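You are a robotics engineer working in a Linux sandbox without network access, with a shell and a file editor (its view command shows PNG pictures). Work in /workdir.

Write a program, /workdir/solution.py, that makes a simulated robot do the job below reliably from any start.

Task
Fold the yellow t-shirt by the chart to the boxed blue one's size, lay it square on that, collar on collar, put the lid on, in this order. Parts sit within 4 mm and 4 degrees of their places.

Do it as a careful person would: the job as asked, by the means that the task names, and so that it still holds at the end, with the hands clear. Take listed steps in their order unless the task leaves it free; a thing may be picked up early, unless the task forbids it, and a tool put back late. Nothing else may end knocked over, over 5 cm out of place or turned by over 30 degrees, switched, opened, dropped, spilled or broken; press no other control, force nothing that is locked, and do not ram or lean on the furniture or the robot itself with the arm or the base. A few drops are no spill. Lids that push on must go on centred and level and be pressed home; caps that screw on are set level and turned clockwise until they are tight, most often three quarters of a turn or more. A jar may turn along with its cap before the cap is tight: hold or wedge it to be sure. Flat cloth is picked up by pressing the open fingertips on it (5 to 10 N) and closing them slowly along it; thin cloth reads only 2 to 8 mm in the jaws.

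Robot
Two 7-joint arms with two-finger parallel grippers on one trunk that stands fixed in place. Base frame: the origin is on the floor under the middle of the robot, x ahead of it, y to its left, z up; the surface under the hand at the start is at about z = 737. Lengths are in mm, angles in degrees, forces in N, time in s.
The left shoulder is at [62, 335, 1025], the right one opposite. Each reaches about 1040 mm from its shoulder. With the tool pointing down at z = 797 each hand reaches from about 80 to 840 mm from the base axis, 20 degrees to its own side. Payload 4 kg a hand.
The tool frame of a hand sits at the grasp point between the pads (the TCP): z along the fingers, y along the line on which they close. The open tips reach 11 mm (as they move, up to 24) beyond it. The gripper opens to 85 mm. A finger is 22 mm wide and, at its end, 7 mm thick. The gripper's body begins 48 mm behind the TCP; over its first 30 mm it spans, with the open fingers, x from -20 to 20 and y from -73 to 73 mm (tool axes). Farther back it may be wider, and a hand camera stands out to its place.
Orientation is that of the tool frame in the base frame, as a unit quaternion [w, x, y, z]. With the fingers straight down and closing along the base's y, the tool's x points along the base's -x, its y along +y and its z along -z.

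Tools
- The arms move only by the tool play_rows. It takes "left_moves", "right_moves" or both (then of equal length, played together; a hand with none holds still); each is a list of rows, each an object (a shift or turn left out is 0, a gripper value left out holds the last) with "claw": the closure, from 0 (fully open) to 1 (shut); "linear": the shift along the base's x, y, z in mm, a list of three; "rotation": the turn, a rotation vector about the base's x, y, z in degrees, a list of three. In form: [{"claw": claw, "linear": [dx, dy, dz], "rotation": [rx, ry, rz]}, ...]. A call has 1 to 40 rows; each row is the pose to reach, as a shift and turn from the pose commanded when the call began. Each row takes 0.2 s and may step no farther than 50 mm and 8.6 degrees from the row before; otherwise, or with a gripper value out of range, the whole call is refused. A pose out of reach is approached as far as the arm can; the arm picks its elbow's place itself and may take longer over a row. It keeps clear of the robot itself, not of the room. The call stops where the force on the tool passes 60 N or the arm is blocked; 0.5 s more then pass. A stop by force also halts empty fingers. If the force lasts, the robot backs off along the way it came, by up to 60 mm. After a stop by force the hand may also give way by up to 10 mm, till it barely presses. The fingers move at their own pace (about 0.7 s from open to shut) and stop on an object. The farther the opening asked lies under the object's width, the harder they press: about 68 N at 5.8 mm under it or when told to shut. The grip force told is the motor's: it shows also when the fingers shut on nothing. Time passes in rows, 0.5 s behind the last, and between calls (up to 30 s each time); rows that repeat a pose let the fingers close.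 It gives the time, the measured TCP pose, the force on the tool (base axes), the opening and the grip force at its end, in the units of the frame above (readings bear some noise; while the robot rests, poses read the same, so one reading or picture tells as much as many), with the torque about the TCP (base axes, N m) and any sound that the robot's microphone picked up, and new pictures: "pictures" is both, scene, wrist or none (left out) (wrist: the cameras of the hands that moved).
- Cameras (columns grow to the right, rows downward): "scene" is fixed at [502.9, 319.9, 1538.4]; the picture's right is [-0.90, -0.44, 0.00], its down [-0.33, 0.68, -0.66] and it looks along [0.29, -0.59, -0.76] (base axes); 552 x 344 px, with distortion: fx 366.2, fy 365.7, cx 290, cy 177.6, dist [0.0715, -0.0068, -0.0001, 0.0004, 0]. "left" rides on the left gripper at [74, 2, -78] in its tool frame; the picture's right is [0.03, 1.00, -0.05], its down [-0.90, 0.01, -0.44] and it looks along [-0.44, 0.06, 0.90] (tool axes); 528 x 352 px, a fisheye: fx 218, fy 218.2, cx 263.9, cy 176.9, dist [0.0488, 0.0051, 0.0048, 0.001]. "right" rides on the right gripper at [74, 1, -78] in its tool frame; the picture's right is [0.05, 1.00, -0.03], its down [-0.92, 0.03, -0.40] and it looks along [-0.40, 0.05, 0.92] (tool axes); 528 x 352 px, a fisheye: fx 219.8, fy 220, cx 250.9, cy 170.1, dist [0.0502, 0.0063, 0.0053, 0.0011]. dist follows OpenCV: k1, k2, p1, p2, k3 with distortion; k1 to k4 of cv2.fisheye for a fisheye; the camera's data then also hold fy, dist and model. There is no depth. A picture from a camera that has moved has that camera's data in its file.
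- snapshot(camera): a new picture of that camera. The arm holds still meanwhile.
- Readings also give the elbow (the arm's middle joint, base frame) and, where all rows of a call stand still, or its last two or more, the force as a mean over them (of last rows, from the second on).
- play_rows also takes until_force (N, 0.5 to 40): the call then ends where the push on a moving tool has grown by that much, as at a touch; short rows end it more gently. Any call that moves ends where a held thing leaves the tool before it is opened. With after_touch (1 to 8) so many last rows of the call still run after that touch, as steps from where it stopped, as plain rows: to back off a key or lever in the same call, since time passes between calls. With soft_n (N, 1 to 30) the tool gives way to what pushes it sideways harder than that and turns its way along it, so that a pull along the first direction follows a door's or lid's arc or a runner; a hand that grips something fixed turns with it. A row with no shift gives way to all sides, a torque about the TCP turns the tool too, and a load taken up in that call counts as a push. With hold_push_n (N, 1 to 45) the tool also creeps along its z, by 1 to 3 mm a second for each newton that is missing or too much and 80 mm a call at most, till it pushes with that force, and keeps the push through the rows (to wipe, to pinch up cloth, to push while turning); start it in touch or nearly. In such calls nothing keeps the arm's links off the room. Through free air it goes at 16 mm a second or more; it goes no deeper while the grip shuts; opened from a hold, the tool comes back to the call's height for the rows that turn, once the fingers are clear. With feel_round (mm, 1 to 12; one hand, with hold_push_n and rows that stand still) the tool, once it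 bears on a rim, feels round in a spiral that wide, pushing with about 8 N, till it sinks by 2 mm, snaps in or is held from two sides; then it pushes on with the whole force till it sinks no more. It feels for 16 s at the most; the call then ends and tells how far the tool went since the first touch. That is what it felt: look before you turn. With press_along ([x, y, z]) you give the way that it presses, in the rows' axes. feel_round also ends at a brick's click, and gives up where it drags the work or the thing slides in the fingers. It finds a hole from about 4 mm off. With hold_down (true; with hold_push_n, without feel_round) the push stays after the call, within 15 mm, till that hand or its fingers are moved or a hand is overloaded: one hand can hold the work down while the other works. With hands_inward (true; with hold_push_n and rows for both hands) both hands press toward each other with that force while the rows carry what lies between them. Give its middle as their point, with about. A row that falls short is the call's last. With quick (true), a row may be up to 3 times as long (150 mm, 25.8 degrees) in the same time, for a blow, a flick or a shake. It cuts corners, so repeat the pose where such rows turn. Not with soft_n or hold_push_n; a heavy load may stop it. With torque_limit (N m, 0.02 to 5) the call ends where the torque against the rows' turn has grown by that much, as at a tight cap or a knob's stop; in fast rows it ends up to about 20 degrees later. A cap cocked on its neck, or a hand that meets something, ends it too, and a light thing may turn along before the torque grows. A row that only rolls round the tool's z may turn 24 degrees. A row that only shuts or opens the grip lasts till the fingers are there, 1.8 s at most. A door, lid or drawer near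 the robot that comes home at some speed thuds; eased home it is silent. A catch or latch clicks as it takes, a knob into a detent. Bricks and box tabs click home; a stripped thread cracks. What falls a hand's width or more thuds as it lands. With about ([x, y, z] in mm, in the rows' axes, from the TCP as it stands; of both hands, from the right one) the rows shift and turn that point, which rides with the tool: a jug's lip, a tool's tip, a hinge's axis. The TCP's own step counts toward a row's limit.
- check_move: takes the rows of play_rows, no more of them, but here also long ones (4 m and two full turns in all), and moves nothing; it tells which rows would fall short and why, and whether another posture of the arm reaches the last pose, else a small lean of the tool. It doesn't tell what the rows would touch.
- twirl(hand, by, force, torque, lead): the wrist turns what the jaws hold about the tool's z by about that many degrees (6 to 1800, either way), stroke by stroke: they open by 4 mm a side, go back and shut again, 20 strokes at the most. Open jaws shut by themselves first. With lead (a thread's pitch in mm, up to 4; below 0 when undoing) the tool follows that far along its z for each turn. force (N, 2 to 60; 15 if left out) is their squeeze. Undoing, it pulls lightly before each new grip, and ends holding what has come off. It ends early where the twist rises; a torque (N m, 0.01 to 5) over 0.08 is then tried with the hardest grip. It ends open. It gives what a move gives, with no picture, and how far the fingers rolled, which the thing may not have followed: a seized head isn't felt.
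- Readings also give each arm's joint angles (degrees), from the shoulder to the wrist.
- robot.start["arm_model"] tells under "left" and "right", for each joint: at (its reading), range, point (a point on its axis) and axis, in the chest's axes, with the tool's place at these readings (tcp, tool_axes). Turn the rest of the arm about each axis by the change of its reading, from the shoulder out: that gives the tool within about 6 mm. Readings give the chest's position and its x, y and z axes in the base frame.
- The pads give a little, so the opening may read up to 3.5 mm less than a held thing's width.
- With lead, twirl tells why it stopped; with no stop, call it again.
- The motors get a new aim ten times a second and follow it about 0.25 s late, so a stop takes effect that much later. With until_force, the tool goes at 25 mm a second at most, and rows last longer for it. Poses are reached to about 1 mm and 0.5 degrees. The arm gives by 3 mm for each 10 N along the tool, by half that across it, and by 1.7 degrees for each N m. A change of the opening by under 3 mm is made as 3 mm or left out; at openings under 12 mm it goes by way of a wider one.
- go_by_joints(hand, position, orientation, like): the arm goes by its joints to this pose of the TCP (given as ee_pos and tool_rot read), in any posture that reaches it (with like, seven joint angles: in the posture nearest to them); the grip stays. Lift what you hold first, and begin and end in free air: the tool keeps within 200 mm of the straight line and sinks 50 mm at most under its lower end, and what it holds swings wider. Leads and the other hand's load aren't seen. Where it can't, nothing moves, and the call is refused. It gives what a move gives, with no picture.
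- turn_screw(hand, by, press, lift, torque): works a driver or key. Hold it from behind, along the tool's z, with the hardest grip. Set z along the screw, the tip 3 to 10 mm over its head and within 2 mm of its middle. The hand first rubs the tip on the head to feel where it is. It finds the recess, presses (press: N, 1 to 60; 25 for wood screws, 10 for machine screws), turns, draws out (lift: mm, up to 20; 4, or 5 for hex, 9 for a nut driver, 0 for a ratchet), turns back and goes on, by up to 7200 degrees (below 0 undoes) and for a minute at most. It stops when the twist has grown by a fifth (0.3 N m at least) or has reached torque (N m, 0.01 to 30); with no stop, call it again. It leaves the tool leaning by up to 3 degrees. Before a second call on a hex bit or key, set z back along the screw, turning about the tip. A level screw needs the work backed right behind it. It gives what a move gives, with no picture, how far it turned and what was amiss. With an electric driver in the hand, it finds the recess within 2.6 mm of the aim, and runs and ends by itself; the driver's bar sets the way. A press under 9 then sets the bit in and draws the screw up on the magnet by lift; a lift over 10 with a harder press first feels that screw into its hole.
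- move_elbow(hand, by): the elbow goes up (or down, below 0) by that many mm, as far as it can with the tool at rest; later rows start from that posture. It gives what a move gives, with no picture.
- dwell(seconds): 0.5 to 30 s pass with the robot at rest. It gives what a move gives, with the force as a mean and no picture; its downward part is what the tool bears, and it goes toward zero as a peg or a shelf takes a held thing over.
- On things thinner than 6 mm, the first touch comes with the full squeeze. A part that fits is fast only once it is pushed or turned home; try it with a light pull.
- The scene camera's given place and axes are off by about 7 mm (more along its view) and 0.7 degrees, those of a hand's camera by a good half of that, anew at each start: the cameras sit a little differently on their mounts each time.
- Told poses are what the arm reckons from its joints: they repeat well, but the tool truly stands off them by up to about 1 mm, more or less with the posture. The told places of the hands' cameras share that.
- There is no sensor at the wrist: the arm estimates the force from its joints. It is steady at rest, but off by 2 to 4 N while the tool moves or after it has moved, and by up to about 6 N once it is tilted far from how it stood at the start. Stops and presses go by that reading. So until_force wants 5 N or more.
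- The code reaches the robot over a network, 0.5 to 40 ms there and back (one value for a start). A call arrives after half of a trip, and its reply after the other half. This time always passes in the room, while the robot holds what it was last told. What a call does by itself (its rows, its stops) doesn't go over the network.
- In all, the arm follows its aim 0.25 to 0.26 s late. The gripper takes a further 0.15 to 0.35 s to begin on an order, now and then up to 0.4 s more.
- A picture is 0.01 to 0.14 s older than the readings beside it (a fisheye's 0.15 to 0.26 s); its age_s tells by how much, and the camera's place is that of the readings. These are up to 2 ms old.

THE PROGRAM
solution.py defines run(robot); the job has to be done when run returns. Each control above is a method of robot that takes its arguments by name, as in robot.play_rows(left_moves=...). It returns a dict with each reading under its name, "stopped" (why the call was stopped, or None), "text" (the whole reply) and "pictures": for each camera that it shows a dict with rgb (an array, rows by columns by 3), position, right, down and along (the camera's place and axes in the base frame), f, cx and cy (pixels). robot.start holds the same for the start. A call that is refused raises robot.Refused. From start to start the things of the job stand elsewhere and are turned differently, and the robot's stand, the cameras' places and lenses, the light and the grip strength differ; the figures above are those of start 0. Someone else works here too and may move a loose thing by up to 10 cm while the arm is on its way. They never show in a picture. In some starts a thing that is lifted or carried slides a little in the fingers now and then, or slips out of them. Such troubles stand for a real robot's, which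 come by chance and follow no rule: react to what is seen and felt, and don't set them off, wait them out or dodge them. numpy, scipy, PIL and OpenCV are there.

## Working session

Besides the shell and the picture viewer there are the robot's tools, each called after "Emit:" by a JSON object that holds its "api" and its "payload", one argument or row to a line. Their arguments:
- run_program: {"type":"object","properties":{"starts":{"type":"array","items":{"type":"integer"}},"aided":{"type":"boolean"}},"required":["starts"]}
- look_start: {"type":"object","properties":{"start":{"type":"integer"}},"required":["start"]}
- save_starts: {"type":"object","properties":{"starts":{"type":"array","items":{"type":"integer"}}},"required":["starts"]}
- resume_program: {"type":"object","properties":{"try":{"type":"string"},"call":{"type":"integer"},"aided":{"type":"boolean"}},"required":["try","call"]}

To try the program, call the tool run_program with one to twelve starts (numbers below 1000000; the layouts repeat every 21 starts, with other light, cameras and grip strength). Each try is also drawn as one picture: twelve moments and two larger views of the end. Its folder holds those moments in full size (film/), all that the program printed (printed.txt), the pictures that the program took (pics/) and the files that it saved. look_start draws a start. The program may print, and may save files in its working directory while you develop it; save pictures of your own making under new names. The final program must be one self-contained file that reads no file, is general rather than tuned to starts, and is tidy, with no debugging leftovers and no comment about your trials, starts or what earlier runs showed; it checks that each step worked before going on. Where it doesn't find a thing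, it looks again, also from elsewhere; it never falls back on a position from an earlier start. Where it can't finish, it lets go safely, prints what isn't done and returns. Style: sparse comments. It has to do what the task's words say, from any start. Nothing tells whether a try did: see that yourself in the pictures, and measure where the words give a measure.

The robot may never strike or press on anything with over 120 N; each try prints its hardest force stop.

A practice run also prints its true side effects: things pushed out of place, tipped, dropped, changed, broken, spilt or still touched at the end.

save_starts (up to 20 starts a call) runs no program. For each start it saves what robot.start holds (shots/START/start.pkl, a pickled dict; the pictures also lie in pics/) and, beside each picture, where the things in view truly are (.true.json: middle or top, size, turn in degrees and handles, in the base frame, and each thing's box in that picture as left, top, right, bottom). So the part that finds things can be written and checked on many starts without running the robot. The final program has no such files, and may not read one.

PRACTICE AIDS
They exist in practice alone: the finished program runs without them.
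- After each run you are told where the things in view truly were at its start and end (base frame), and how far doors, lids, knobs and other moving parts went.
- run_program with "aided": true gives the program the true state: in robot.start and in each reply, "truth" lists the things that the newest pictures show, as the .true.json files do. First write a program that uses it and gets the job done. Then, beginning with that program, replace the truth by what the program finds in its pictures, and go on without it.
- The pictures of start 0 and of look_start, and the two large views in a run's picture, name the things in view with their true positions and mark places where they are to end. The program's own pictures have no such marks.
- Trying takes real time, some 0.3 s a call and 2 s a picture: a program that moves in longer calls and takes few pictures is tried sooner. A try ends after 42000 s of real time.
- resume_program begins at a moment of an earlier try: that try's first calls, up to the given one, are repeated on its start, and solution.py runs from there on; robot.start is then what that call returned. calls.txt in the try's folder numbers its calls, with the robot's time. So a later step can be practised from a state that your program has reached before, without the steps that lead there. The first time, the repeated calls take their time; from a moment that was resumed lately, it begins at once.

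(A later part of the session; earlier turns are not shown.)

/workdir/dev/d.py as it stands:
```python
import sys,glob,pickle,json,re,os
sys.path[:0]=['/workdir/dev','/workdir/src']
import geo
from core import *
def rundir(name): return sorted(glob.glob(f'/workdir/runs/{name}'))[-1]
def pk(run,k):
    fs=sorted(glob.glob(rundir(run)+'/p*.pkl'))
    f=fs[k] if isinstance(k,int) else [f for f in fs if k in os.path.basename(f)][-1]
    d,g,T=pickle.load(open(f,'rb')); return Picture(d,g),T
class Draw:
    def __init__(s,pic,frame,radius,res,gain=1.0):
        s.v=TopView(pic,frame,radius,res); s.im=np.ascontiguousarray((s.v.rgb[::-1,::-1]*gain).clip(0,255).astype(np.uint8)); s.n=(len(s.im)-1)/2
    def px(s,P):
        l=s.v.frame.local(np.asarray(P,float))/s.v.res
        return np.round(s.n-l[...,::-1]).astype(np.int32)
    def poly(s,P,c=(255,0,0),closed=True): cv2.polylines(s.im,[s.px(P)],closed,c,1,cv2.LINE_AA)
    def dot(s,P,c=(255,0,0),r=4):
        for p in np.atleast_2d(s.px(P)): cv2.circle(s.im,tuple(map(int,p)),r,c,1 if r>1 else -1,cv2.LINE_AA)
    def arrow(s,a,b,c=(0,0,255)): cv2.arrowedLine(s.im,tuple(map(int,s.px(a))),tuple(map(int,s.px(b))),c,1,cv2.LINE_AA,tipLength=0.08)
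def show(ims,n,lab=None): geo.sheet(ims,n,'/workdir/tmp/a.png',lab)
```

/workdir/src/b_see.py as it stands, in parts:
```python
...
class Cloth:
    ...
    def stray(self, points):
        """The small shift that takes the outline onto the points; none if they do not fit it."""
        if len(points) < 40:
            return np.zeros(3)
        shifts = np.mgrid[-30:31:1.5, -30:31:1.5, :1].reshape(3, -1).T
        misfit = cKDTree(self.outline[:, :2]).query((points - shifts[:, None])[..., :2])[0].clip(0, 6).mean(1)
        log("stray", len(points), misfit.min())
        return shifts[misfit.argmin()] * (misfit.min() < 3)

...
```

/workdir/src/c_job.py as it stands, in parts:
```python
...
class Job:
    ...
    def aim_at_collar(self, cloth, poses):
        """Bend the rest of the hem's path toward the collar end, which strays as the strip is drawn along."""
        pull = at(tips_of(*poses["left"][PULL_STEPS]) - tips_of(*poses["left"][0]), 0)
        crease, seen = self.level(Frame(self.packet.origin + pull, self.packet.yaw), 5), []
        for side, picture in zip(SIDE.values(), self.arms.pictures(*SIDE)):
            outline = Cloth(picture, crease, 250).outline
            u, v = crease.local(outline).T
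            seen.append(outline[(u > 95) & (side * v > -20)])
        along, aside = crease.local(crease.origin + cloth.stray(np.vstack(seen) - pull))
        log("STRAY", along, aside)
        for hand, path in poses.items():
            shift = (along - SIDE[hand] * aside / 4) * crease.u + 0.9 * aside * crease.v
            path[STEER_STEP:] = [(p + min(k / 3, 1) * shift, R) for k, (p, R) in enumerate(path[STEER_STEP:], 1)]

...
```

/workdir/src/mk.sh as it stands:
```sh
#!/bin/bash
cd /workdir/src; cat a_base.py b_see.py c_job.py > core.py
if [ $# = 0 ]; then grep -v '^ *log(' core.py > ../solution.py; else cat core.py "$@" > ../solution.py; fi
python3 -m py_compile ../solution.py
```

```bash
cd /workdir/src && sed -n '331,$p' c_job.py
```

```text
                self.packet = Frame(hands, hem.yaw).moved(-crease / 2)
                return
        raise Trouble("the hem would not fold up")

    def fold(self):
        self.fold_side(1, last=False)
        self.fold_side(-1, last=True)
        self.fold_hem()

    # ------------------------------------------------------------ into the box

    def slide(self, start, goal):
        """Press the open fingertips on the folded shirt and slide it from one frame to another."""
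        yaw = self.edge.yaw
        pitches = {hand: easy_pitch(hand, [start.origin, goal.origin], yaw) for hand in SIDE}
        hand = min(SIDE, key=lambda hand: pitches[hand][1])
        (p, R), end = (tips_on(f(height=2), tool(yaw + f.yaw - start.yaw, pitches[hand][0]), 70) for f in (start, goal))
        self.arms.go({hand: [(p + 120 * UP, R, 70), (p + 33 * UP, R)], OTHER[hand]: [self.rest(OTHER[hand])]})
        self.arms.move({hand: [(p, R)]}, until_force=6)
        self.arms.move({hand: [(at(end[0], self.arms.aim[hand][0][2]), end[1])]}, step=18)
        self.packet = goal.moved(*start.local(self.packet.origin), self.packet.yaw - start.yaw)

    def clamp(self, grip):
        """Take the overhanging fold by its faces and lift it till the packet hangs."""
        def pose(u, v, height, roll):
            return tips_at(grip(u, v, height), tool(grip.yaw + 90, 0, -roll))

        approach = [pose(-52, -60, 130, 30), pose(-57, 0, 70, 55), pose(-52, 0, 4, 76), pose(0, 0, 0, 76)]
        self.arms.move({"right": [pose(0, -60, 200, 0)]})
        self.arms.go_elbow_up("right", *approach[0])
        if not self.arms.move({"right": approach[1:]}):
            self.arms.move({"right": [(*pose(0, 0, 3 * k, 76), 85 - 85 * k / 4) for k in (1, 2, 3, 4, 4)]})
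        if not self.arms.holds("right"):
            self.arms.move({"right": [(*step, 85) for step in approach[-2::-1]]})
            return False
        # Fingers that stay flatter than the packet keep its sides from curling under.
        lift = [pose(5, 0, 60, 76), pose(25, 0, 125, 65), pose(48, -30, 175, 40), pose(48, -60, 205, 0)]
        self.arms.move({"right": lift}, step=24)
        return self.arms.holds("right")

    def pick_up(self):
        """Slide the packet's fold out over the table's edge and take it. Returns its hanging and its whole length."""
        length = 0
        for _ in range(8):
            cloth, size = self.see_packet(14, 140)
            # What overhangs droops and looks short, so the fold is reckoned from the far end.
            length = max(length, size[0])
            if np.abs((length, size[1]) - self.pile_size).max() > 35:
                raise Trouble("the folded t-shirt is not the blue one's size")
            fold = self.level(self.packet.moved(size[0] / 2 - length), 0)
            self.edge = find_edge(cloth.picture, self.edge.moved(80, self.edge.local(fold.origin)[1])) or self.edge
            overhang = -self.edge.local(fold.origin)[0]
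            log("overhang", overhang, length - size[0])
            if not OVERHANG - 7 < overhang < OVERHANG + 10:
                aside = np.clip(min(fold.origin[1], cloth.room(cloth.outline).min() - 70), 0, 120)
                shift = (overhang - OVERHANG) * self.edge.u - aside * self.edge.v
                self.slide(fold.moved(115), Frame(fold(115) + shift, fold.yaw))
            elif self.clamp(fold.moved(overhang - 5)):
                return length - overhang + 5, length
        raise Trouble("the folded t-shirt could not be taken up")

    def lay_in(self):
        """Draw the hanging packet in over the box's rim at the collar end and lay it back, so that it ends face up."""
        def pose(u, height, roll):
            return leaning("right", self.pile(u, 0, height), self.pile.yaw - 90, roll)

        self.see_box()
        free, length = self.pick_up()
        halfway = (self.arms.aim["right"][0] + pose(150, free + 62, 0)[0]) / 2
        path = [(halfway, tool((self.packet.yaw + self.pile.yaw) / 2))]
        for _ in range(3):
            self.arms.go({"right": path + [pose(150, free + 62, 0)]}, step=20)
            box = find_box(self.arms.pictures("right")[0], self.box)
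            if not box or not box.near(self.box, 130, 45) or box.near(self.box, 15, 4):
                break
            self.box, path = box, []
        if not self.arms.holds("right"):
            raise Trouble("the folded t-shirt slipped out of the hand")
        end = length / 2 + LAY_SHIFT - free
        self.arms.move({"right": [pose(150, free + 22, 0), pose(90, free + 10, 10), pose(end + 68, 0.85 * free, 20),
                                  pose(end + 45, 0.65 * free, 30), pose(end + 18, 45, 40), pose(end, 26, 40)]}, step=20)
        p, R = self.arms.aim["right"]
        self.arms.move({"right": [(p - R.apply([0, 0, back]), R, 34) for back in (0, 0, 30, 80)]}, step=15)
        self.square_up()

    def square_up(self):
        """Nudge the packet until it lies square on the blue shirt."""
        for nudges in range(3):
            cloth = Cloth(self.see_box(), self.level(self.pile, PILE_HEIGHT + 20), 250)
            if cloth.area < 10000:
                raise Trouble("the yellow t-shirt is not in the box")
            packet, size = cloth.fit_rectangle()
            log("RESULT", self.pile.local(packet.origin), packet.yaw - self.pile.yaw, size, self.pile_size)
            if packet.near(self.pile, 3.5, 2.5) or not packet.near(self.pile, 70) or nudges == 2:
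                break
            error = np.r_[self.pile.local(packet.origin), packet.yaw - self.pile.yaw]
            # The soft packet springs back, so the fingers go a little past the place.
            self.slide(self.level(packet, PILE_HEIGHT), self.pile.moved(*-error.clip(-4, 4)))
        if (np.abs(self.pile.local(packet.origin)) + np.abs(size - self.pile_size) / 2).max() > 25:
            raise Trouble("the yellow t-shirt does not lie square on the blue one")

    # ------------------------------------------------------------ the lid

    def grip_lid(self):
        """Take the lid by its bow, noting how the camera then sees the ribbon. Tells whether it is held."""
        arms, lid = self.arms, self.lid
        R = tool(lid.yaw, easy_pitch("right", [at(f.origin, self.table + 130) for f in (lid, self.box)], lid.yaw, 8)[0])
        tcp, _ = tips_on(lid.origin, R, 45)
        arms.go({"right": [(tcp + 100 * UP, R, 70)]})
        if not arms.move({"right": [(tcp - 12 * UP, R)]}, until_force=5):
            return False
        touch = at(tcp, arms.pose("right")[0][2])
        arms.go({"right": [(touch + 8 * UP, R)]})
        self.lid = lid.moved(height=touch[2] - tips_on(lid.origin, R, 70)[0][2])
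        self.lid_grip = self.lid, *arms.aim["right"]
        self.ribbon = cross, _ = fit_ribbon(arms.pictures("right")[0], self.lid)
        if not cross or not cross.near(lid, 10, 5):
            return False
        arms.move({"right": [(None, None, 0)]})
        return arms.opening("right") > 20

    def move_lid(self, places, **options):
        """Move the held lid through (frame, height over the table). Tells whether it is still held."""
        lid, p, R = self.lid_grip
        path = [(self.level(frame, LID_HEIGHT + height)(*lid.local(p), p[2] - lid.origin[2]),
                 Rot.from_euler("z", frame.yaw - lid.yaw, degrees=True) * R) for frame, height in places]
        bow = self.arms.opening("right")
        self.arms.move({"right": path}, step=30, **options)
        self.arms.call("dwell", seconds=0.5)
        return self.arms.opening("right") > max(bow / 2, 5)

    def seat_lid(self):
        """Lower the held lid over the box, allowing for how it has slid in the fingers. Tells whether it went home."""
        if not self.move_lid([(self.lid, LID_LIFT), (self.box, LID_LIFT)]):
            return False
        (cross, width), picture = self.ribbon, self.arms.pictures("right")[0]
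        over = self.level(self.box, LID_HEIGHT + LID_LIFT)
        expected = over.moved(*self.lid.local(cross.origin), cross.yaw - self.lid.yaw)
        seen, seen_width = fit_ribbon(picture, expected)
        if not seen:
            return False
        # A lid that has sunk in the fingers shows a narrower ribbon.
        held = Frame(picture.position + (seen.origin - picture.position) * width / seen_width, seen.yaw)
        goal = self.box.moved(*held.local(expected.origin), expected.yaw - held.yaw)
        log("inhand", held.local(expected.origin), expected.yaw - held.yaw, held.origin[2] - expected.origin[2])
        below = self.arms.pose("right")[0][2] - held.origin[2]
        kept = self.move_lid([(goal, LID_LIFT - 15), (goal, -10)], until_force=10)
        log("SEAT", self.arms.pose("right")[0][2] - below - self.lid.origin[2], self.lid.origin[2] - self.table)
        return kept and self.arms.pose("right")[0][2] - below < self.lid.origin[2] + 18

    def put_lid_on(self):
        self.lid = find_lid(self.see_box(), self.level(self.box, LID_HEIGHT))
        parking, home = None, False
        for _ in range(8):
            self.see_lid()
            log("LID", self.box.local(self.lid.origin), self.lid.yaw - self.box.yaw)
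            if home and self.lid.near(self.box, 8, 4):
                return
            beside = not self.lid.near(self.box, 190)
            if beside and parking:
                self.see_box()
            held = self.grip_lid()
            # A lid that has fallen onto something is first stood level on the table again.
            level = beside and self.lid.origin[2] < self.table + LID_HEIGHT + 15
            parking = self.lid if level or not parking else parking
            home = held and level and self.seat_lid()
            if not home and self.arms.holds("right"):
                if self.move_lid([(self.box if level else self.lid, LID_LIFT + 15), (parking, LID_LIFT + 15)]):
                    self.move_lid([(parking, -10)], until_force=6)
            self.arms.move({"right": [(None, None, 70)]})
            self.lid = Frame(self.arms.aim["right"][0], self.box.yaw if home else self.lid.yaw)
            self.arms.move({"right": [(self.lid(height=60), None)]})
        raise Trouble("the lid would not go on")

    def let_go(self):
        """Set down whatever is still held and take the hands away."""
        for hand in filter(self.arms.holds, SIDE):
            p = self.arms.aim[hand][0]
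            self.arms.move({hand: [(at(p, min(p[2], self.table + 60)), None)]}, until_force=6)
            self.arms.move({hand: [(None, None, 70)]})
        self.travel()


def run(robot):
    job = Job(robot)
    steps = {"find the things": job.survey, "fold the yellow t-shirt": job.fold,
             "lay it on the blue one": job.lay_in, "put the lid on": job.put_lid_on}
    try:
        for name in list(steps):
            steps[name]()
            del steps[name]
    except Exception as trouble:
        print(f"Stopped: {trouble}. Not done: {', '.join(steps)}.")
    job.let_go()
```

```bash
cd /workdir/src && sed -i 's/(misfit.min() < 3)/(misfit.min() < 4)/' b_see.py && sed -i 's/0.9 \* aside \* crease.v/0.8 * aside * crease.v/' c_job.py && ./mk.sh && cd .. && grep -n "log(" solution.py; awk 'length>120' solution.py; wc -l solution.py; python3 -m pyflakes solution.py 2>&1 | head; md5sum solution.py; for f in a_base b_see c_job; do cp src/$f.py src/old/${f:0:1}037.py; done
```

```text
365:        r, g, b = np.moveaxis(np.log(self.rgb + 10), -1, 0)
1123 solution.py
python3.13: No module named pyflakes
bdeb933e1269a3eca4f83650ce4b3505  solution.py
```

Emit:
{"api": "run_program", "payload": {
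  "starts": [72,73,74,75,76,77,78,79,80,86,90,85]
}}

```text
start 72: the program ran to its end; ended at 212 s after 129 calls; force stops 0; side effects: none; picture: runs/037_start72/film.png
truly, at the start (base frame, mm): yellow baby t-shirt middle [713.0, -17.0, 751.0], its own corners (two of the hem, then the upper outer ends) [[506.0, -108.0, 750.0], [567.0, 125.0, 750.0], [842.0, 169.0, 751.0], [755.0, -240.0, 752.0]], the middle of its top edge [870.0, -51.0, 750.0], 100% lying open; white bow lid middle [586.0, -611.0, 800.0], turned -85.0 degrees; folded blue baby t-shirt middle [624.0, -375.0, 765.0]; baby gift box middle [626.0, -374.0, 769.0], turned -90.0 degrees
truly, at the end (base frame, mm): yellow baby t-shirt middle [614.0, -372.0, 789.0], its own corners (two of the hem, then the upper outer ends) [[701.0, -336.0, 784.0], [709.0, -432.0, 779.0], [615.0, -333.0, 788.0], [623.0, -418.0, 787.0]], the middle of its top edge [706.0, -381.0, 787.0], 25% lying open; white bow lid middle [627.0, -374.0, 804.0], turned -90.0 degrees; baby gift box middle [626.0, -374.0, 769.0], turned -89.0 degrees

start 73: the program ran to its end; ended at 248 s after 149 calls; force stops 0; side effects: none; picture: runs/037_start73/film.png
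truly, at the start (base frame, mm): yellow baby t-shirt middle [702.0, 106.0, 737.0], its own corners (two of the hem, then the upper outer ends) [[520.0, -21.0, 735.0], [525.0, 248.0, 739.0], [760.0, 186.0, 766.0], [790.0, -96.0, 736.0]], the middle of its top edge [863.0, 110.0, 735.0], 97% lying open; white bow lid middle [758.0, -484.0, 786.0], turned -102.0 degrees
truly, at the end (base frame, mm): yellow baby t-shirt middle [635.0, -234.0, 771.0], its own corners (two of the hem, then the upper outer ends) [[730.0, -190.0, 774.0], [706.0, -319.0, 761.0], [641.0, -195.0, 769.0], [644.0, -275.0, 761.0]], the middle of its top edge [725.0, -223.0, 765.0], 29% lying open; white bow lid middle [648.0, -235.0, 790.0], turned -89.0 degrees; baby gift box middle [648.0, -236.0, 754.0], turned -89.0 degrees

start 74: the program ran to its end; ended at 246 s after 143 calls; force stops 0; side effects: none; picture: runs/037_start74/film.png
truly, at the start (base frame, mm): yellow baby t-shirt middle [671.0, -281.0, 743.0], its own corners (two of the hem, then the upper outer ends) [[604.0, -247.0, 749.0], [586.0, -71.0, 744.0], [853.0, -155.0, 740.0], [623.0, -503.0, 742.0]], the middle of its top edge [800.0, -370.0, 741.0], 97% lying open; white bow lid middle [310.0, -735.0, 788.0], turned -126.0 degrees; folded blue baby t-shirt middle [436.0, -544.0, 755.0]; baby gift box middle [438.0, -544.0, 758.0], turned -131.0 degrees
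truly, at the end (base frame, mm): yellow baby t-shirt middle [428.0, -535.0, 778.0], its own corners (two of the hem, then the upper outer ends) [[510.0, -572.0, 773.0], [473.0, -623.0, 781.0], [463.0, -511.0, 778.0], [414.0, -569.0, 778.0]], the middle of its top edge [484.0, -606.0, 776.0], 25% lying open; white bow lid middle [438.0, -544.0, 792.0], turned -131.0 degrees; folded blue baby t-shirt middle [436.0, -544.0, 755.0]; baby gift box middle [438.0, -544.0, 758.0], turned -131.0 degrees

start 75: the program ran to its end; ended at 244 s after 148 calls; force stops 0; side effects: none; picture: runs/037_start75/film.png
truly, at the start (base frame, mm): yellow baby t-shirt middle [737.0, 105.0, 752.0], its own corners (two of the hem, then the upper outer ends) [[552.0, -26.0, 752.0], [559.0, 243.0, 754.0], [830.0, 312.0, 753.0], [820.0, -107.0, 753.0]], the middle of its top edge [898.0, 101.0, 751.0], 100% lying open; white bow lid middle [736.0, -530.0, 803.0], turned -76.0 degrees
truly, at the end (base frame, mm): yellow baby t-shirt middle [743.0, -244.0, 791.0], its own corners (two of the hem, then the upper outer ends) [[833.0, -202.0, 789.0], [813.0, -268.0, 784.0], [762.0, -210.0, 789.0], [754.0, -288.0, 791.0]], the middle of its top edge [836.0, -238.0, 788.0], 26% lying open; white bow lid middle [753.0, -243.0, 807.0], turned -87.0 degrees; folded blue baby t-shirt middle [751.0, -244.0, 766.0]; baby gift box middle [753.0, -243.0, 770.0], turned -86.0 degrees

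start 76: the program ran to its end; ended at 233 s after 140 calls; force stops 0; side effects: none; picture: runs/037_start76/film.png
truly, at the start (base frame, mm): yellow baby t-shirt middle [733.0, -98.0, 749.0], its own corners (two of the hem, then the upper outer ends) [[606.0, -91.0, 754.0], [584.0, 70.0, 750.0], [864.0, 83.0, 748.0], [768.0, -323.0, 748.0]], the middle of its top edge [888.0, -137.0, 747.0], 100% lying open; white bow lid middle [529.0, -688.0, 795.0], turned -103.0 degrees; folded blue baby t-shirt middle [657.0, -458.0, 762.0]; baby gift box middle [659.0, -457.0, 765.0], turned -99.0 degrees
truly, at the end (base frame, mm): yellow baby t-shirt middle [649.0, -456.0, 786.0], its own corners (two of the hem, then the upper outer ends) [[724.0, -447.0, 779.0], [725.0, -500.0, 781.0], [676.0, -403.0, 797.0], [657.0, -503.0, 783.0]], the middle of its top edge [738.0, -483.0, 776.0], 25% lying open; white bow lid middle [660.0, -458.0, 799.0], turned -99.0 degrees; folded blue baby t-shirt middle [658.0, -458.0, 761.0]; baby gift box middle [659.0, -457.0, 765.0], turned -99.0 degrees

start 77: the program ran to its end; ended at 233 s after 136 calls; force stops 0; side effects: none; picture: runs/037_start77/film.png
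truly, at the start (base frame, mm): yellow baby t-shirt middle [706.0, 53.0, 740.0], its own corners (two of the hem, then the upper outer ends) [[514.0, -68.0, 740.0], [534.0, 201.0, 742.0], [809.0, 255.0, 741.0], [778.0, -162.0, 741.0]], the middle of its top edge [866.0, 41.0, 739.0], 100% lying open; white bow lid middle [686.0, -591.0, 788.0], turned -79.0 degrees
truly, at the end (base frame, mm): yellow baby t-shirt middle [632.0, -336.0, 774.0], its own corners (two of the hem, then the upper outer ends) [[686.0, -256.0, 771.0], [725.0, -340.0, 771.0], [618.0, -306.0, 773.0], [667.0, -366.0, 770.0]], the middle of its top edge [712.0, -290.0, 767.0], 27% lying open; white bow lid middle [644.0, -332.0, 792.0], turned -58.0 degrees; baby gift box middle [643.0, -333.0, 757.0], turned -58.0 degrees

start 78: the program ran to its end; ended at 261 s after 157 calls; force stops 0; side effects: none; picture: runs/037_start78/film.png
truly, at the start (base frame, mm): yellow baby t-shirt middle [705.0, 144.0, 735.0], its own corners (two of the hem, then the upper outer ends) [[534.0, -3.0, 733.0], [518.0, 266.0, 736.0], [787.0, 347.0, 734.0], [822.0, -30.0, 734.0]], the middle of its top edge [854.0, 142.0, 736.0], 98% lying open; white bow lid middle [735.0, -464.0, 784.0], turned -76.0 degrees
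truly, at the end (base frame, mm): yellow baby t-shirt middle [684.0, -225.0, 768.0], its own corners (two of the hem, then the upper outer ends) [[774.0, -167.0, 766.0], [788.0, -269.0, 764.0], [687.0, -205.0, 767.0], [682.0, -234.0, 761.0]], the middle of its top edge [762.0, -206.0, 769.0], 27% lying open; white bow lid middle [695.0, -223.0, 788.0], turned -77.0 degrees; baby gift box middle [695.0, -223.0, 752.0], turned -76.0 degrees

start 79: the program ran to its end; ended at 218 s after 129 calls; force stops 0; side effects: none; picture: runs/037_start79/film.png
truly, at the start (base frame, mm): yellow baby t-shirt middle [703.0, 24.0, 740.0], its own corners (two of the hem, then the upper outer ends) [[508.0, -88.0, 739.0], [547.0, 157.0, 740.0], [810.0, 222.0, 739.0], [767.0, -192.0, 741.0]], the middle of its top edge [863.0, 7.0, 739.0], 100% lying open; white bow lid middle [574.0, -619.0, 788.0], turned -103.0 degrees; folded blue baby t-shirt middle [616.0, -315.0, 754.0]; baby gift box middle [618.0, -314.0, 758.0], turned -105.0 degrees
truly, at the end (base frame, mm): yellow baby t-shirt middle [608.0, -311.0, 778.0], its own corners (two of the hem, then the upper outer ends) [[706.0, -298.0, 777.0], [674.0, -376.0, 779.0], [629.0, -266.0, 781.0], [609.0, -362.0, 777.0]], the middle of its top edge [697.0, -339.0, 776.0], 27% lying open; white bow lid middle [618.0, -315.0, 792.0], turned -105.0 degrees; folded blue baby t-shirt middle [616.0, -315.0, 754.0]; baby gift box middle [618.0, -314.0, 758.0], turned -105.0 degrees

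start 80: the program ran to its end; ended at 251 s after 150 calls; force stops 0; side effects: none; picture: runs/037_start80/film.png
truly, at the start (base frame, mm): yellow baby t-shirt middle [732.0, -78.0, 751.0], its own corners (two of the hem, then the upper outer ends) [[522.0, -161.0, 750.0], [592.0, 99.0, 752.0], [873.0, 99.0, 751.0], [771.0, -263.0, 759.0]], the middle of its top edge [885.0, -122.0, 750.0], 100% lying open; white bow lid middle [630.0, -701.0, 800.0], turned -98.0 degrees; folded blue baby t-shirt middle [589.0, -412.0, 764.0]; baby gift box middle [591.0, -411.0, 768.0], turned -114.0 degrees
truly, at the end (base frame, mm): yellow baby t-shirt middle [580.0, -406.0, 785.0], its own corners (two of the hem, then the upper outer ends) [[679.0, -401.0, 785.0], [642.0, -492.0, 781.0], [596.0, -374.0, 779.0], [570.0, -426.0, 776.0]], the middle of its top edge [652.0, -456.0, 783.0], 26% lying open; white bow lid middle [591.0, -412.0, 804.0], turned -115.0 degrees; folded blue baby t-shirt middle [587.0, -412.0, 764.0]; baby gift box middle [590.0, -412.0, 768.0], turned -114.0 degrees

start 86: the program ran to its end; ended at 304 s after 184 calls; force stops 0; side effects: none; picture: runs/037_start86/film.png
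truly, at the start (base frame, mm): yellow baby t-shirt middle [742.0, 72.0, 738.0], its own corners (two of the hem, then the upper outer ends) [[558.0, -49.0, 736.0], [572.0, 220.0, 738.0], [856.0, 256.0, 737.0], [829.0, -127.0, 736.0]], the middle of its top edge [877.0, 37.0, 736.0], 96% lying open; white bow lid middle [703.0, -567.0, 787.0], turned -81.0 degrees
truly, at the end (base frame, mm): yellow baby t-shirt middle [742.0, -286.0, 772.0], its own corners (two of the hem, then the upper outer ends) [[822.0, -199.0, 768.0], [847.0, -310.0, 778.0], [732.0, -254.0, 774.0], [759.0, -311.0, 761.0]], the middle of its top edge [821.0, -260.0, 776.0], 27% lying open; white bow lid middle [751.0, -284.0, 791.0], turned -72.0 degrees; folded blue baby t-shirt middle [751.0, -285.0, 750.0]; baby gift box middle [751.0, -284.0, 755.0], turned -72.0 degrees

start 90: the program ran to its end; ended at 252 s after 154 calls; force stops 0; side effects: none; picture: runs/037_start90/film.png
truly, at the start (base frame, mm): yellow baby t-shirt middle [718.0, 85.0, 746.0], its own corners (two of the hem, then the upper outer ends) [[524.0, -30.0, 744.0], [618.0, 137.0, 765.0], [807.0, 291.0, 743.0], [790.0, -125.0, 745.0]], the middle of its top edge [872.0, 80.0, 744.0], 95% lying open; white bow lid middle [670.0, -517.0, 793.0], turned -76.0 degrees
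truly, at the end (base frame, mm): yellow baby t-shirt middle [659.0, -263.0, 780.0], its own corners (two of the hem, then the upper outer ends) [[751.0, -224.0, 778.0], [743.0, -315.0, 770.0], [662.0, -232.0, 778.0], [668.0, -299.0, 776.0]], the middle of its top edge [747.0, -270.0, 773.0], 25% lying open; white bow lid middle [666.0, -266.0, 797.0], turned -92.0 degrees; baby gift box middle [667.0, -265.0, 762.0], turned -92.0 degrees

start 85: the program ran to its end; ended at 246 s after 146 calls; force stops 0; side effects: none; picture: runs/037_start85/film.png
truly, at the start (base frame, mm): yellow baby t-shirt middle [722.0, -58.0, 745.0], its own corners (two of the hem, then the upper outer ends) [[508.0, -138.0, 744.0], [691.0, -34.0, 767.0], [851.0, 131.0, 745.0], [752.0, -275.0, 744.0]], the middle of its top edge [873.0, -89.0, 743.0], 94% lying open; white bow lid middle [684.0, -649.0, 792.0], turned -117.0 degrees
truly, at the end (base frame, mm): yellow baby t-shirt middle [582.0, -370.0, 781.0], its own corners (two of the hem, then the upper outer ends) [[678.0, -367.0, 779.0], [661.0, -421.0, 775.0], [602.0, -324.0, 785.0], [582.0, -409.0, 777.0]], the middle of its top edge [667.0, -391.0, 786.0], 25% lying open; white bow lid middle [597.0, -373.0, 796.0], turned -101.0 degrees; folded blue baby t-shirt middle [594.0, -373.0, 758.0]; baby gift box middle [596.0, -372.0, 761.0], turned -101.0 degrees
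```

```bash
cd /workdir/dev && cat judge.py && python3 judge.py '037_*'
```

```text
from plain import *
# judge.py RUNS [only|all] [every]
ims=[];labs=[]; every='every' in sys.argv
for r in runs(sys.argv[1],sys.argv[2] if len(sys.argv)>2 and sys.argv[2][0].isdigit() else None):
    fs=sorted(glob.glob(r+'/pics/*right.png')); tz=table_of(r)
    def boxin(f):
        pic,R=load(f); return pic,find_box(pic,Frame(at(pic.position,tz+41),azimuth(R.apply([0,1,0]))+90))
    zs=np.array([json.load(open(f[:-3]+'json'))['position'][2] for f in fs])
    i=[i for i in range(7,len(zs)) if np.ptp(zs[i-3:i])<3 and 6<zs[i-1]-zs[i]<14][0]
    pic0,b0=boxin(fs[i]); pile,ps=find_pile(pic0,b0); got=[]
    for f,z in list(zip(fs,zs))[i+1:]:
        if abs(z-zs[i])>3: continue
        pic,b=boxin(f)
        if not b or not b.near(Frame(pic.position),60): continue
        b=Frame(b.origin,b0.yaw+wrap(b.yaw-b0.yaw,180)); P=b.moved(*b0.local(pile.origin),pile.yaw-b0.yaw,5); c=Cloth(pic,P,130)
        if c.area>10000: got.append((pic,P,c))
    if not got: print(os.path.basename(r),'NOT IN BOX',open(r+'/printed.txt').read().strip())
    for pic,P,c in (got[:-1] or got) if every else got[-1:]:
        k,s=c.fit_rectangle(); l=P.local(c.outline)
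        print(os.path.basename(r),'off',P.local(k.origin),'bb',(l.max(0)+l.min(0))/2,round(k.yaw-P.yaw,1),'size',s-ps,'ext',np.ptp(l,axis=0)-ps,'past blue',round(beyond(P,ps,c.outline).max(),1),'own',round(beyond(k,s,c.outline).max(),1),stick(c,k)[0],open(r+'/printed.txt').read().strip())
        D=Draw(pic,P,112,0.8 if every else 0.62); D.poly(P(*(np.array([(1,1),(1,-1),(-1,-1),(-1,1)])*ps/2).T),(0,0,255)); ims.append(D.im); labs.append(os.path.basename(r))
show(ims,6 if every else 4,labs)
037_start72 off [1.1 0.7] bb [5. 1.] 0.2 size [  6.3 -10.2] ext [15.3 -0.8] past blue 12.7 own 8.5 [10  2  7  6] 
037_start73 off [-0.5  0.5] bb [ 4. -1.] -0.9 size [ 7.6 11.1] ext [17.4 19. ] past blue 12.7 own 10.0 [12  2  4  5] 
037_start74 off [ 1. -1.] bb [5. 2.] -0.8 size [ 6.7 -6.8] ext [17.3  3.8] past blue 13.7 own 8.9 [11  1  8  5] 
037_start75 off [ 1.7 -1.8] bb [ 7. -2.] -1.0 size [15.   5.1] ext [25.1  7. ] past blue 19.6 own 9.4 [12  2  1  3] 
037_start76 off [ 1.  -2.9] bb [ 4. -1.] -1.9 size [ 13.5 -15.5] ext [20.9 -9.2] past blue 14.4 own 8.4 [11  1  3  1] 
037_start77 off [0.1 2. ] bb [2. 2.] 0.4 size [ 9.2 -4.5] ext [20.5 -0.9] past blue 12.3 own 7.8 [10  5  3  2] 
037_start78 off [ 1.1 -0.3] bb [ 5. -1.] -0.7 size [-7.7  5.5] ext [11.6 11.5] past blue 10.8 own 13.2 [16  6  2  5] 
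037_start79 off [2.3 2.1] bb [7. 0.] -0.2 size [15.  -6.3] ext [26.4 -3.6] past blue 20.2 own 10.5 [13  2  1  4] 
037_start80 off [ 0.  -0.4] bb [ 3. -0.] -0.0 size [ 4.4 -1.7] ext [13.2  3.7] past blue 9.6 own 7.4 [9 3 5 5] 
037_start85 off [-1.1  1. ] bb [3. 1.] -1.9 size [ 4.3 -9.2] ext [15.  -5.4] past blue 10.5 own 8.1 [9 2 2 5] 
037_start86 off [1.7 2. ] bb [3. 2.] -0.7 size [3.8 7.3] ext [19.6  9.4] past blue 12.8 own 8.6 [11  9  2  3] 
037_start90 off [4.7 0.4] bb [5. 1.] 0.3 size [ 3.9 -7.4] ext [17.3 -6.7] past blue 13.7 own 7.3 [9 7 3 1] 
```

View /workdir/tmp/a.png

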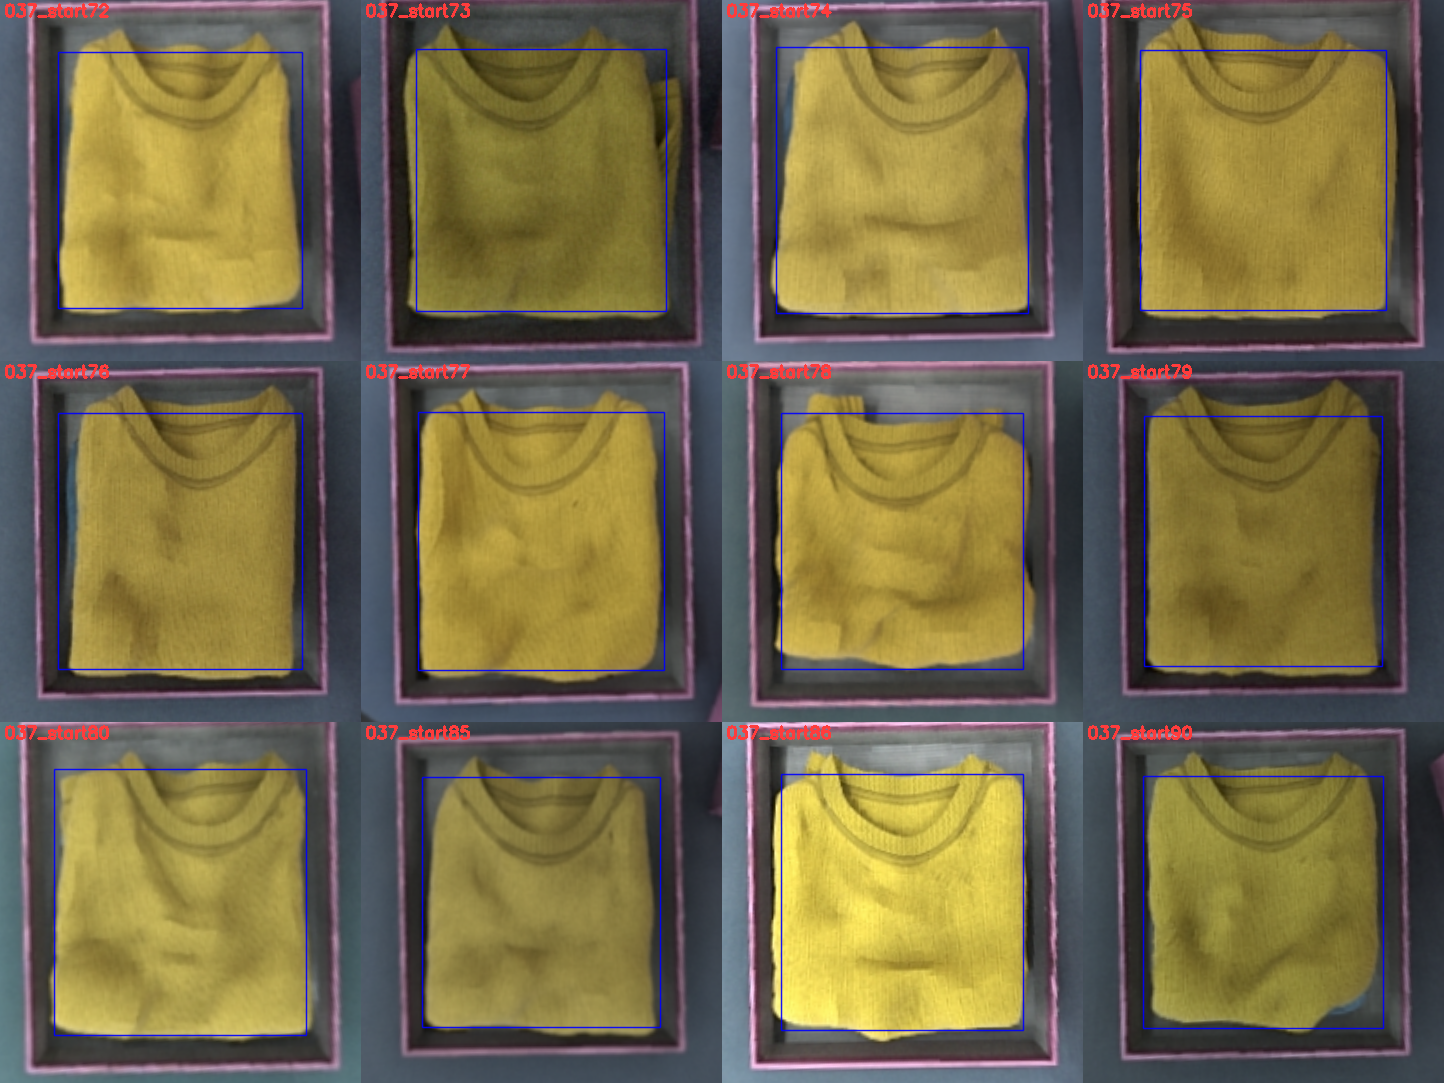

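```bash
cd /workdir/dev && cat pics.py stages.py plain.py; cat ../runs/037_start86/calls.txt | tail -90 | cut -c1-150
```

```text
import sys,glob
sys.path.insert(0,'/workdir/dev')
from geo import *
run=sorted(glob.glob(f'/workdir/runs/{sys.argv[1]}*'))[-1]
fs=sorted(glob.glob(run+'/pics/*.png'))
if len(sys.argv)>2: 
    import re
    fs=[f for f in fs if re.search(sys.argv[2],os.path.basename(f))]
sheet([np.array(Image.open(f).convert('RGB')) for f in fs],3,'/workdir/tmp/a.png',[os.path.basename(f) for f in fs])
from plain import *
ims=[];labs=[]
for r in runs(*sys.argv[1:3]):
    tz=table_of(r); fs=sorted(glob.glob(r+'/pics/*t.png'))[2:]
    L=[i for i,f in enumerate(fs) if 'left' in f]
    pair=lambda i: [j for j in (i-1,i,i+1) if abs(int(os.path.basename(fs[j])[:3])-int(os.path.basename(fs[i])[:3]))<=1]
    sel=[(min(pair(i))-1,h) for i,h in zip(L[-3:],(3,3,7))]+[(max(pair(L[-1]))+2,14)]
    for i,h in sel:
        c=cloth_of(fs[i],tz+h); f,s=c.fit_rectangle(); D=Draw(c.picture,Frame(f.origin,c.view.frame.yaw),230,1.25)
        if h>3: D.poly(f(*(np.array([(1,1),(1,-1),(-1,-1),(-1,1)])*s/2).T))
        ims.append(D.im); labs.append(f"{os.path.basename(r)} {s.round()}")
show(ims,4,labs)
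import sys; sys.path.insert(0,'/workdir/dev')
from d import *
from PIL import Image
np.set_printoptions(precision=1,suppress=True,legacy='1.25',linewidth=200)
M=np.array([[0.05,1,-0.03],[-0.92,0.03,-0.40],[-0.40,0.05,0.92]])
def load(f,opening=85):
    d=json.load(open(f[:-3]+'json')); d['rgb']=np.array(Image.open(f).convert('RGB'))
    A=np.array([d['right'],d['down'],d['along']]); R=Rot.align_vectors(A,M)[0]
    p=np.array(d['position'])-R.apply([74,1,-78]); return Picture(d,(p,R,opening)),R
def runs(pat,only=None):
    rs=sorted(glob.glob(f'/workdir/runs/{pat}'),key=lambda r:int(re.findall(r'start(\d+)',r)[0]))
    return [r for r in rs if not only or re.findall(r'start(\d+)',r)[0] in only.split(',')]
def table_of(r):
    fs=sorted(glob.glob(r+'/pics/*right.png'))
    ds=[json.load(open(f[:-3]+'json')) for f in fs[:16]]; zs=np.array([d['position'][2] for d in ds])
    i=[i for i in range(7,len(zs)) if np.ptp(zs[i-3:i])<3 and 6<zs[i-1]-zs[i]<14][0]; z135=zs[i]
    dz=[z for z in zs[:i-4] if z>z135+50][-1]-z135
    return z135-41-min((dz*135/65,369-dz),key=lambda h:abs(z135-h-782))
def cloth_of(f,z):
    pic,R=load(f); c=Cloth(pic,Frame(at(pic.position,z),azimuth(R.apply([0,1,0]))+90)); return c
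def stick(c,f):
    """Stick-out past the rows / columns that are at least half filled: collar, fold, left, right; and the fill."""
    v=TopView(c.picture,f,125,1.0); m=v.blob(v.yellow); out=[]; box=[]
    for ax in (1,0):
        n=m.sum(ax); core=np.nonzero(n>0.5*np.percentile(n[n>0],80))[0]; al=np.nonzero(n)[0]
        out+=[al.max()-core.max(),core.min()-al.min()]; box.append(np.ptp(al)+1)
    return np.array(out),m.sum()/np.prod(box)
95 153.8 s dwell
96 153.8 s snapshot
97 155.2 s check_move
98 158.1 s play_rows
99 159.1 s dwell
100 159.2 s snapshot
101 159.2 s snapshot
102 162.2 s play_rows
103 164.5 s play_rows
104 168.2 s play_rows
105 169.9 s play_rows
106 171.4 s play_rows
107 173.4 s play_rows
108 174.5 s dwell
109 174.5 s snapshot
110 175.2 s play_rows
111 176.2 s dwell
112 176.3 s snapshot
113 177.4 s check_move
114 181.7 s play_rows
115 182.7 s dwell
116 182.7 s snapshot
117 182.8 s snapshot
118 185.8 s play_rows
119 187.9 s play_rows
120 192.8 s play_rows
121 193.8 s dwell
122 193.8 s snapshot
123 193.9 s snapshot
124 196.9 s play_rows
125 198.6 s play_rows
126 200.7 s play_rows
127 205.1 s play_rows
128 206.2 s dwell
129 206.2 s snapshot
130 209.9 s play_rows
131 210.9 s dwell
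132 210.9 s snapshot
133 215.3 s play_rows
134 217.4 s play_rows
135 219.5 s play_rows
136 221.0 s play_rows
137 223.6 s play_rows
138 224.6 s dwell
139 224.7 s snapshot
140 227.9 s play_rows
141 231.0 s go_by_joints
142 233.6 s play_rows
143 235.6 s play_rows
144 240.4 s play_rows
145 247.5 s play_rows
146 248.5 s dwell
147 248.5 s snapshot
148 252.8 s play_rows
149 255.5 s play_rows
150 256.7 s play_rows
151 259.6 s play_rows
152 260.6 s dwell
153 260.6 s snapshot
154 262.8 s play_rows
155 264.6 s play_rows
156 265.4 s play_rows
157 266.9 s play_rows
158 268.0 s play_rows
159 269.0 s dwell
160 269.1 s snapshot
161 270.1 s play_rows
162 271.1 s dwell
163 271.2 s snapshot
164 274.3 s play_rows
165 275.3 s dwell
166 275.3 s snapshot
167 276.4 s play_rows
168 281.3 s play_rows
169 282.8 s play_rows
170 283.8 s dwell
171 283.8 s snapshot
172 285.9 s play_rows
173 289.2 s play_rows
174 290.2 s dwell
175 291.2 s dwell
176 291.3 s snapshot
177 295.9 s play_rows
178 296.9 s dwell
179 298.2 s play_rows
180 299.3 s play_rows
181 301.1 s play_rows
182 302.1 s dwell
183 302.2 s snapshot
184 304.0 s play_rows
```

View /workdir/runs/037_start78/film.png

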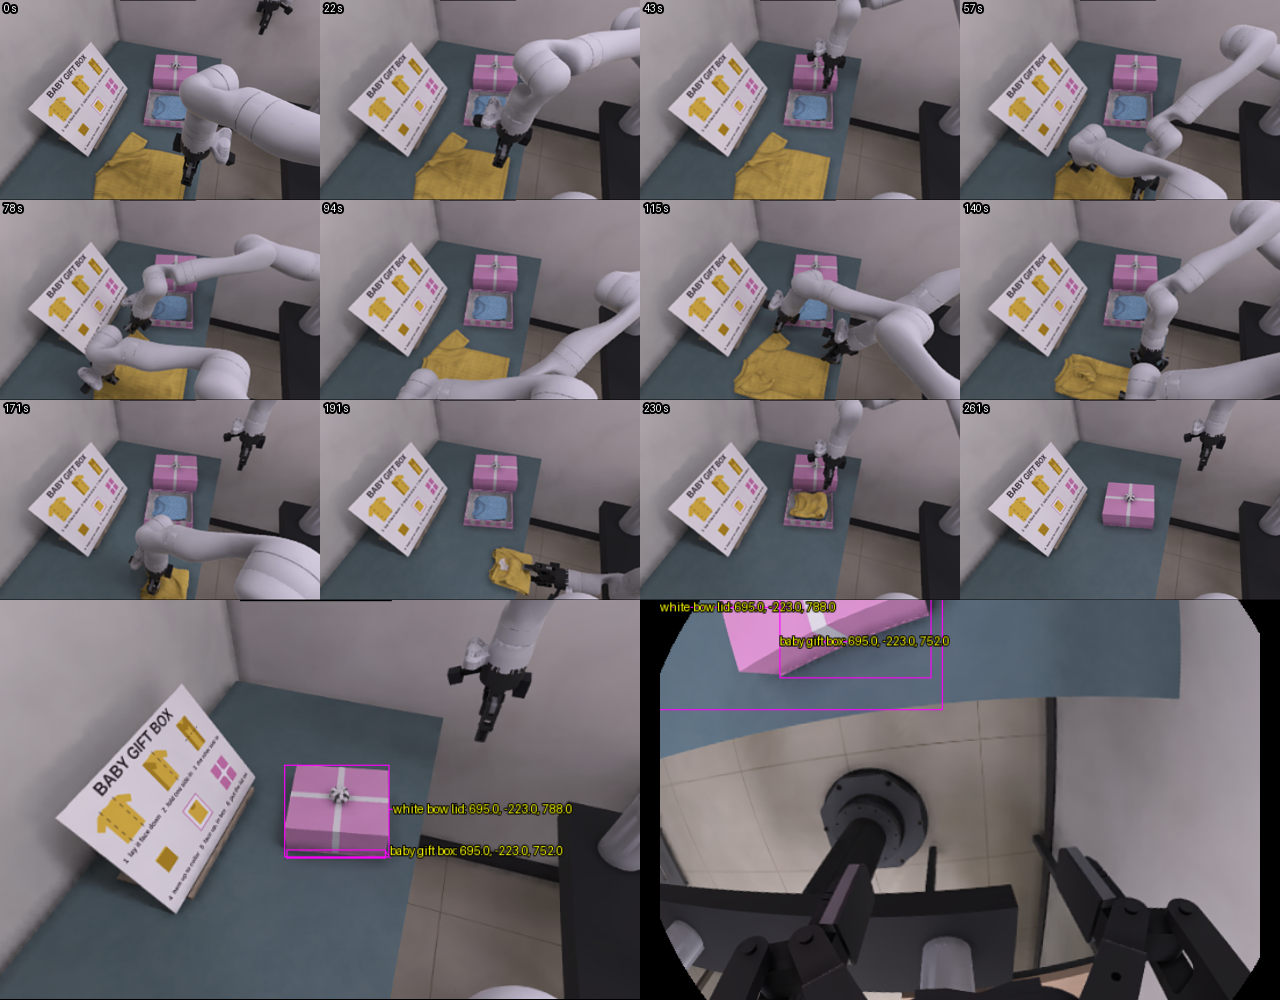

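```bash
cd /workdir/dev && python3 stages.py '037_*' 73,78,86,90 && cp ../tmp/a.png ../tmp/b.png && python3 judge.py '037_*' all every
```

```text
037_start72 off [1.1 0.7] bb [5. 1.] -0.1 size [  6.4 -10.1] ext [15.3 -0.8] past blue 12.7 own 8.3 [9 2 7 6] 
037_start73 off [-1.4  3.7] bb [4. 2.] -0.9 size [ 9.2 12.5] ext [21.4 21. ] past blue 14.7 own 10.6 [12  3  4  7] 
037_start73 off [-0.6  0.5] bb [ 4. -1.] -0.9 size [ 7.5 11.1] ext [17.4 19. ] past blue 12.7 own 8.7 [12  2  5  6] 
037_start74 off [ 1.2 -1.2] bb [5. 2.] -0.7 size [ 6.6 -7.2] ext [17.3  3.8] past blue 13.7 own 8.8 [11  2  9  4] 
037_start75 off [ 1.7 -1.8] bb [ 7. -2.] -1.2 size [15.1  5.1] ext [25.1  7. ] past blue 19.6 own 9.3 [12  2  1  3] 
037_start75 off [ 1.7 -1.8] bb [ 8. -2.] -1.2 size [15.   5.2] ext [27.1  7. ] past blue 21.6 own 11.3 [12  2  2  3] 
037_start76 off [ 1.1 -3. ] bb [ 4. -1.] -1.8 size [ 13.6 -15.3] ext [20.9 -9.2] past blue 14.4 own 8.3 [11  1  3  1] 
037_start77 off [6.2 1.1] bb [9. 2.] -2.4 size [12.8 -2.5] ext [26.5 -0.9] past blue 22.3 own 7.9 [9 5 2 2] 
037_start77 off [0.1 1.8] bb [2. 2.] 0.4 size [ 9.3 -4.7] ext [20.5 -0.9] past blue 12.3 own 7.8 [10  5  2  3] 
037_start78 off [8.9 2.7] bb [9. 1.] 0.6 size [-1.8  5.3] ext [11.6 11.5] past blue 14.8 own 7.3 [13  9  4  5] 
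037_start78 off [ 1.1 -0.3] bb [ 5. -1.] -0.6 size [-7.5  5.4] ext [11.6 11.5] past blue 10.8 own 13.2 [17  7  2  5] 
037_start79 off [2.3 2.1] bb [7. 0.] -0.2 size [15.1 -6.4] ext [26.4 -3.6] past blue 20.2 own 10.5 [13  2  1  4] 
037_start80 off [4.3 2.3] bb [7. 4.] -0.0 size [6.2 1.9] ext [13.2  7.7] past blue 13.6 own 6.2 [8 2 6 4] 
037_start80 off [ 0.1 -0.4] bb [3. 0.] 0.0 size [ 4.4 -1.6] ext [13.2  3.7] past blue 9.6 own 7.3 [9 3 4 4] 
037_start85 off [-1.   0.9] bb [3. 1.] -2.0 size [ 4.3 -9. ] ext [15.  -5.4] past blue 10.5 own 7.9 [9 2 1 5] 
037_start86 off [ 4.5 -0.9] bb [6. 1.] -1.7 size [7.9 8.5] ext [25.6 11.4] past blue 18.8 own 9.2 [11 10  2  3] 
037_start86 off [1.5 2. ] bb [3. 2.] -0.7 size [4.  7.3] ext [19.6  9.4] past blue 12.8 own 8.7 [11  8  2  2] 
037_start90 off [7.1 2.5] bb [6. 3.] -1.4 size [ 7.3 -9.6] ext [23.3 -6.7] past blue 17.7 own 8.6 [ 7 10  3  2] 
037_start90 off [5.1 1. ] bb [6. 2.] 0.8 size [ 4.1 -7.3] ext [15.3 -4.7] past blue 13.7 own 7.1 [9 8 3 1] 
037_start90 off [4.5 0.4] bb [5. 1.] 0.5 size [ 4.5 -7.5] ext [17.3 -6.7] past blue 13.7 own 7.3 [9 8 3 1] 
```

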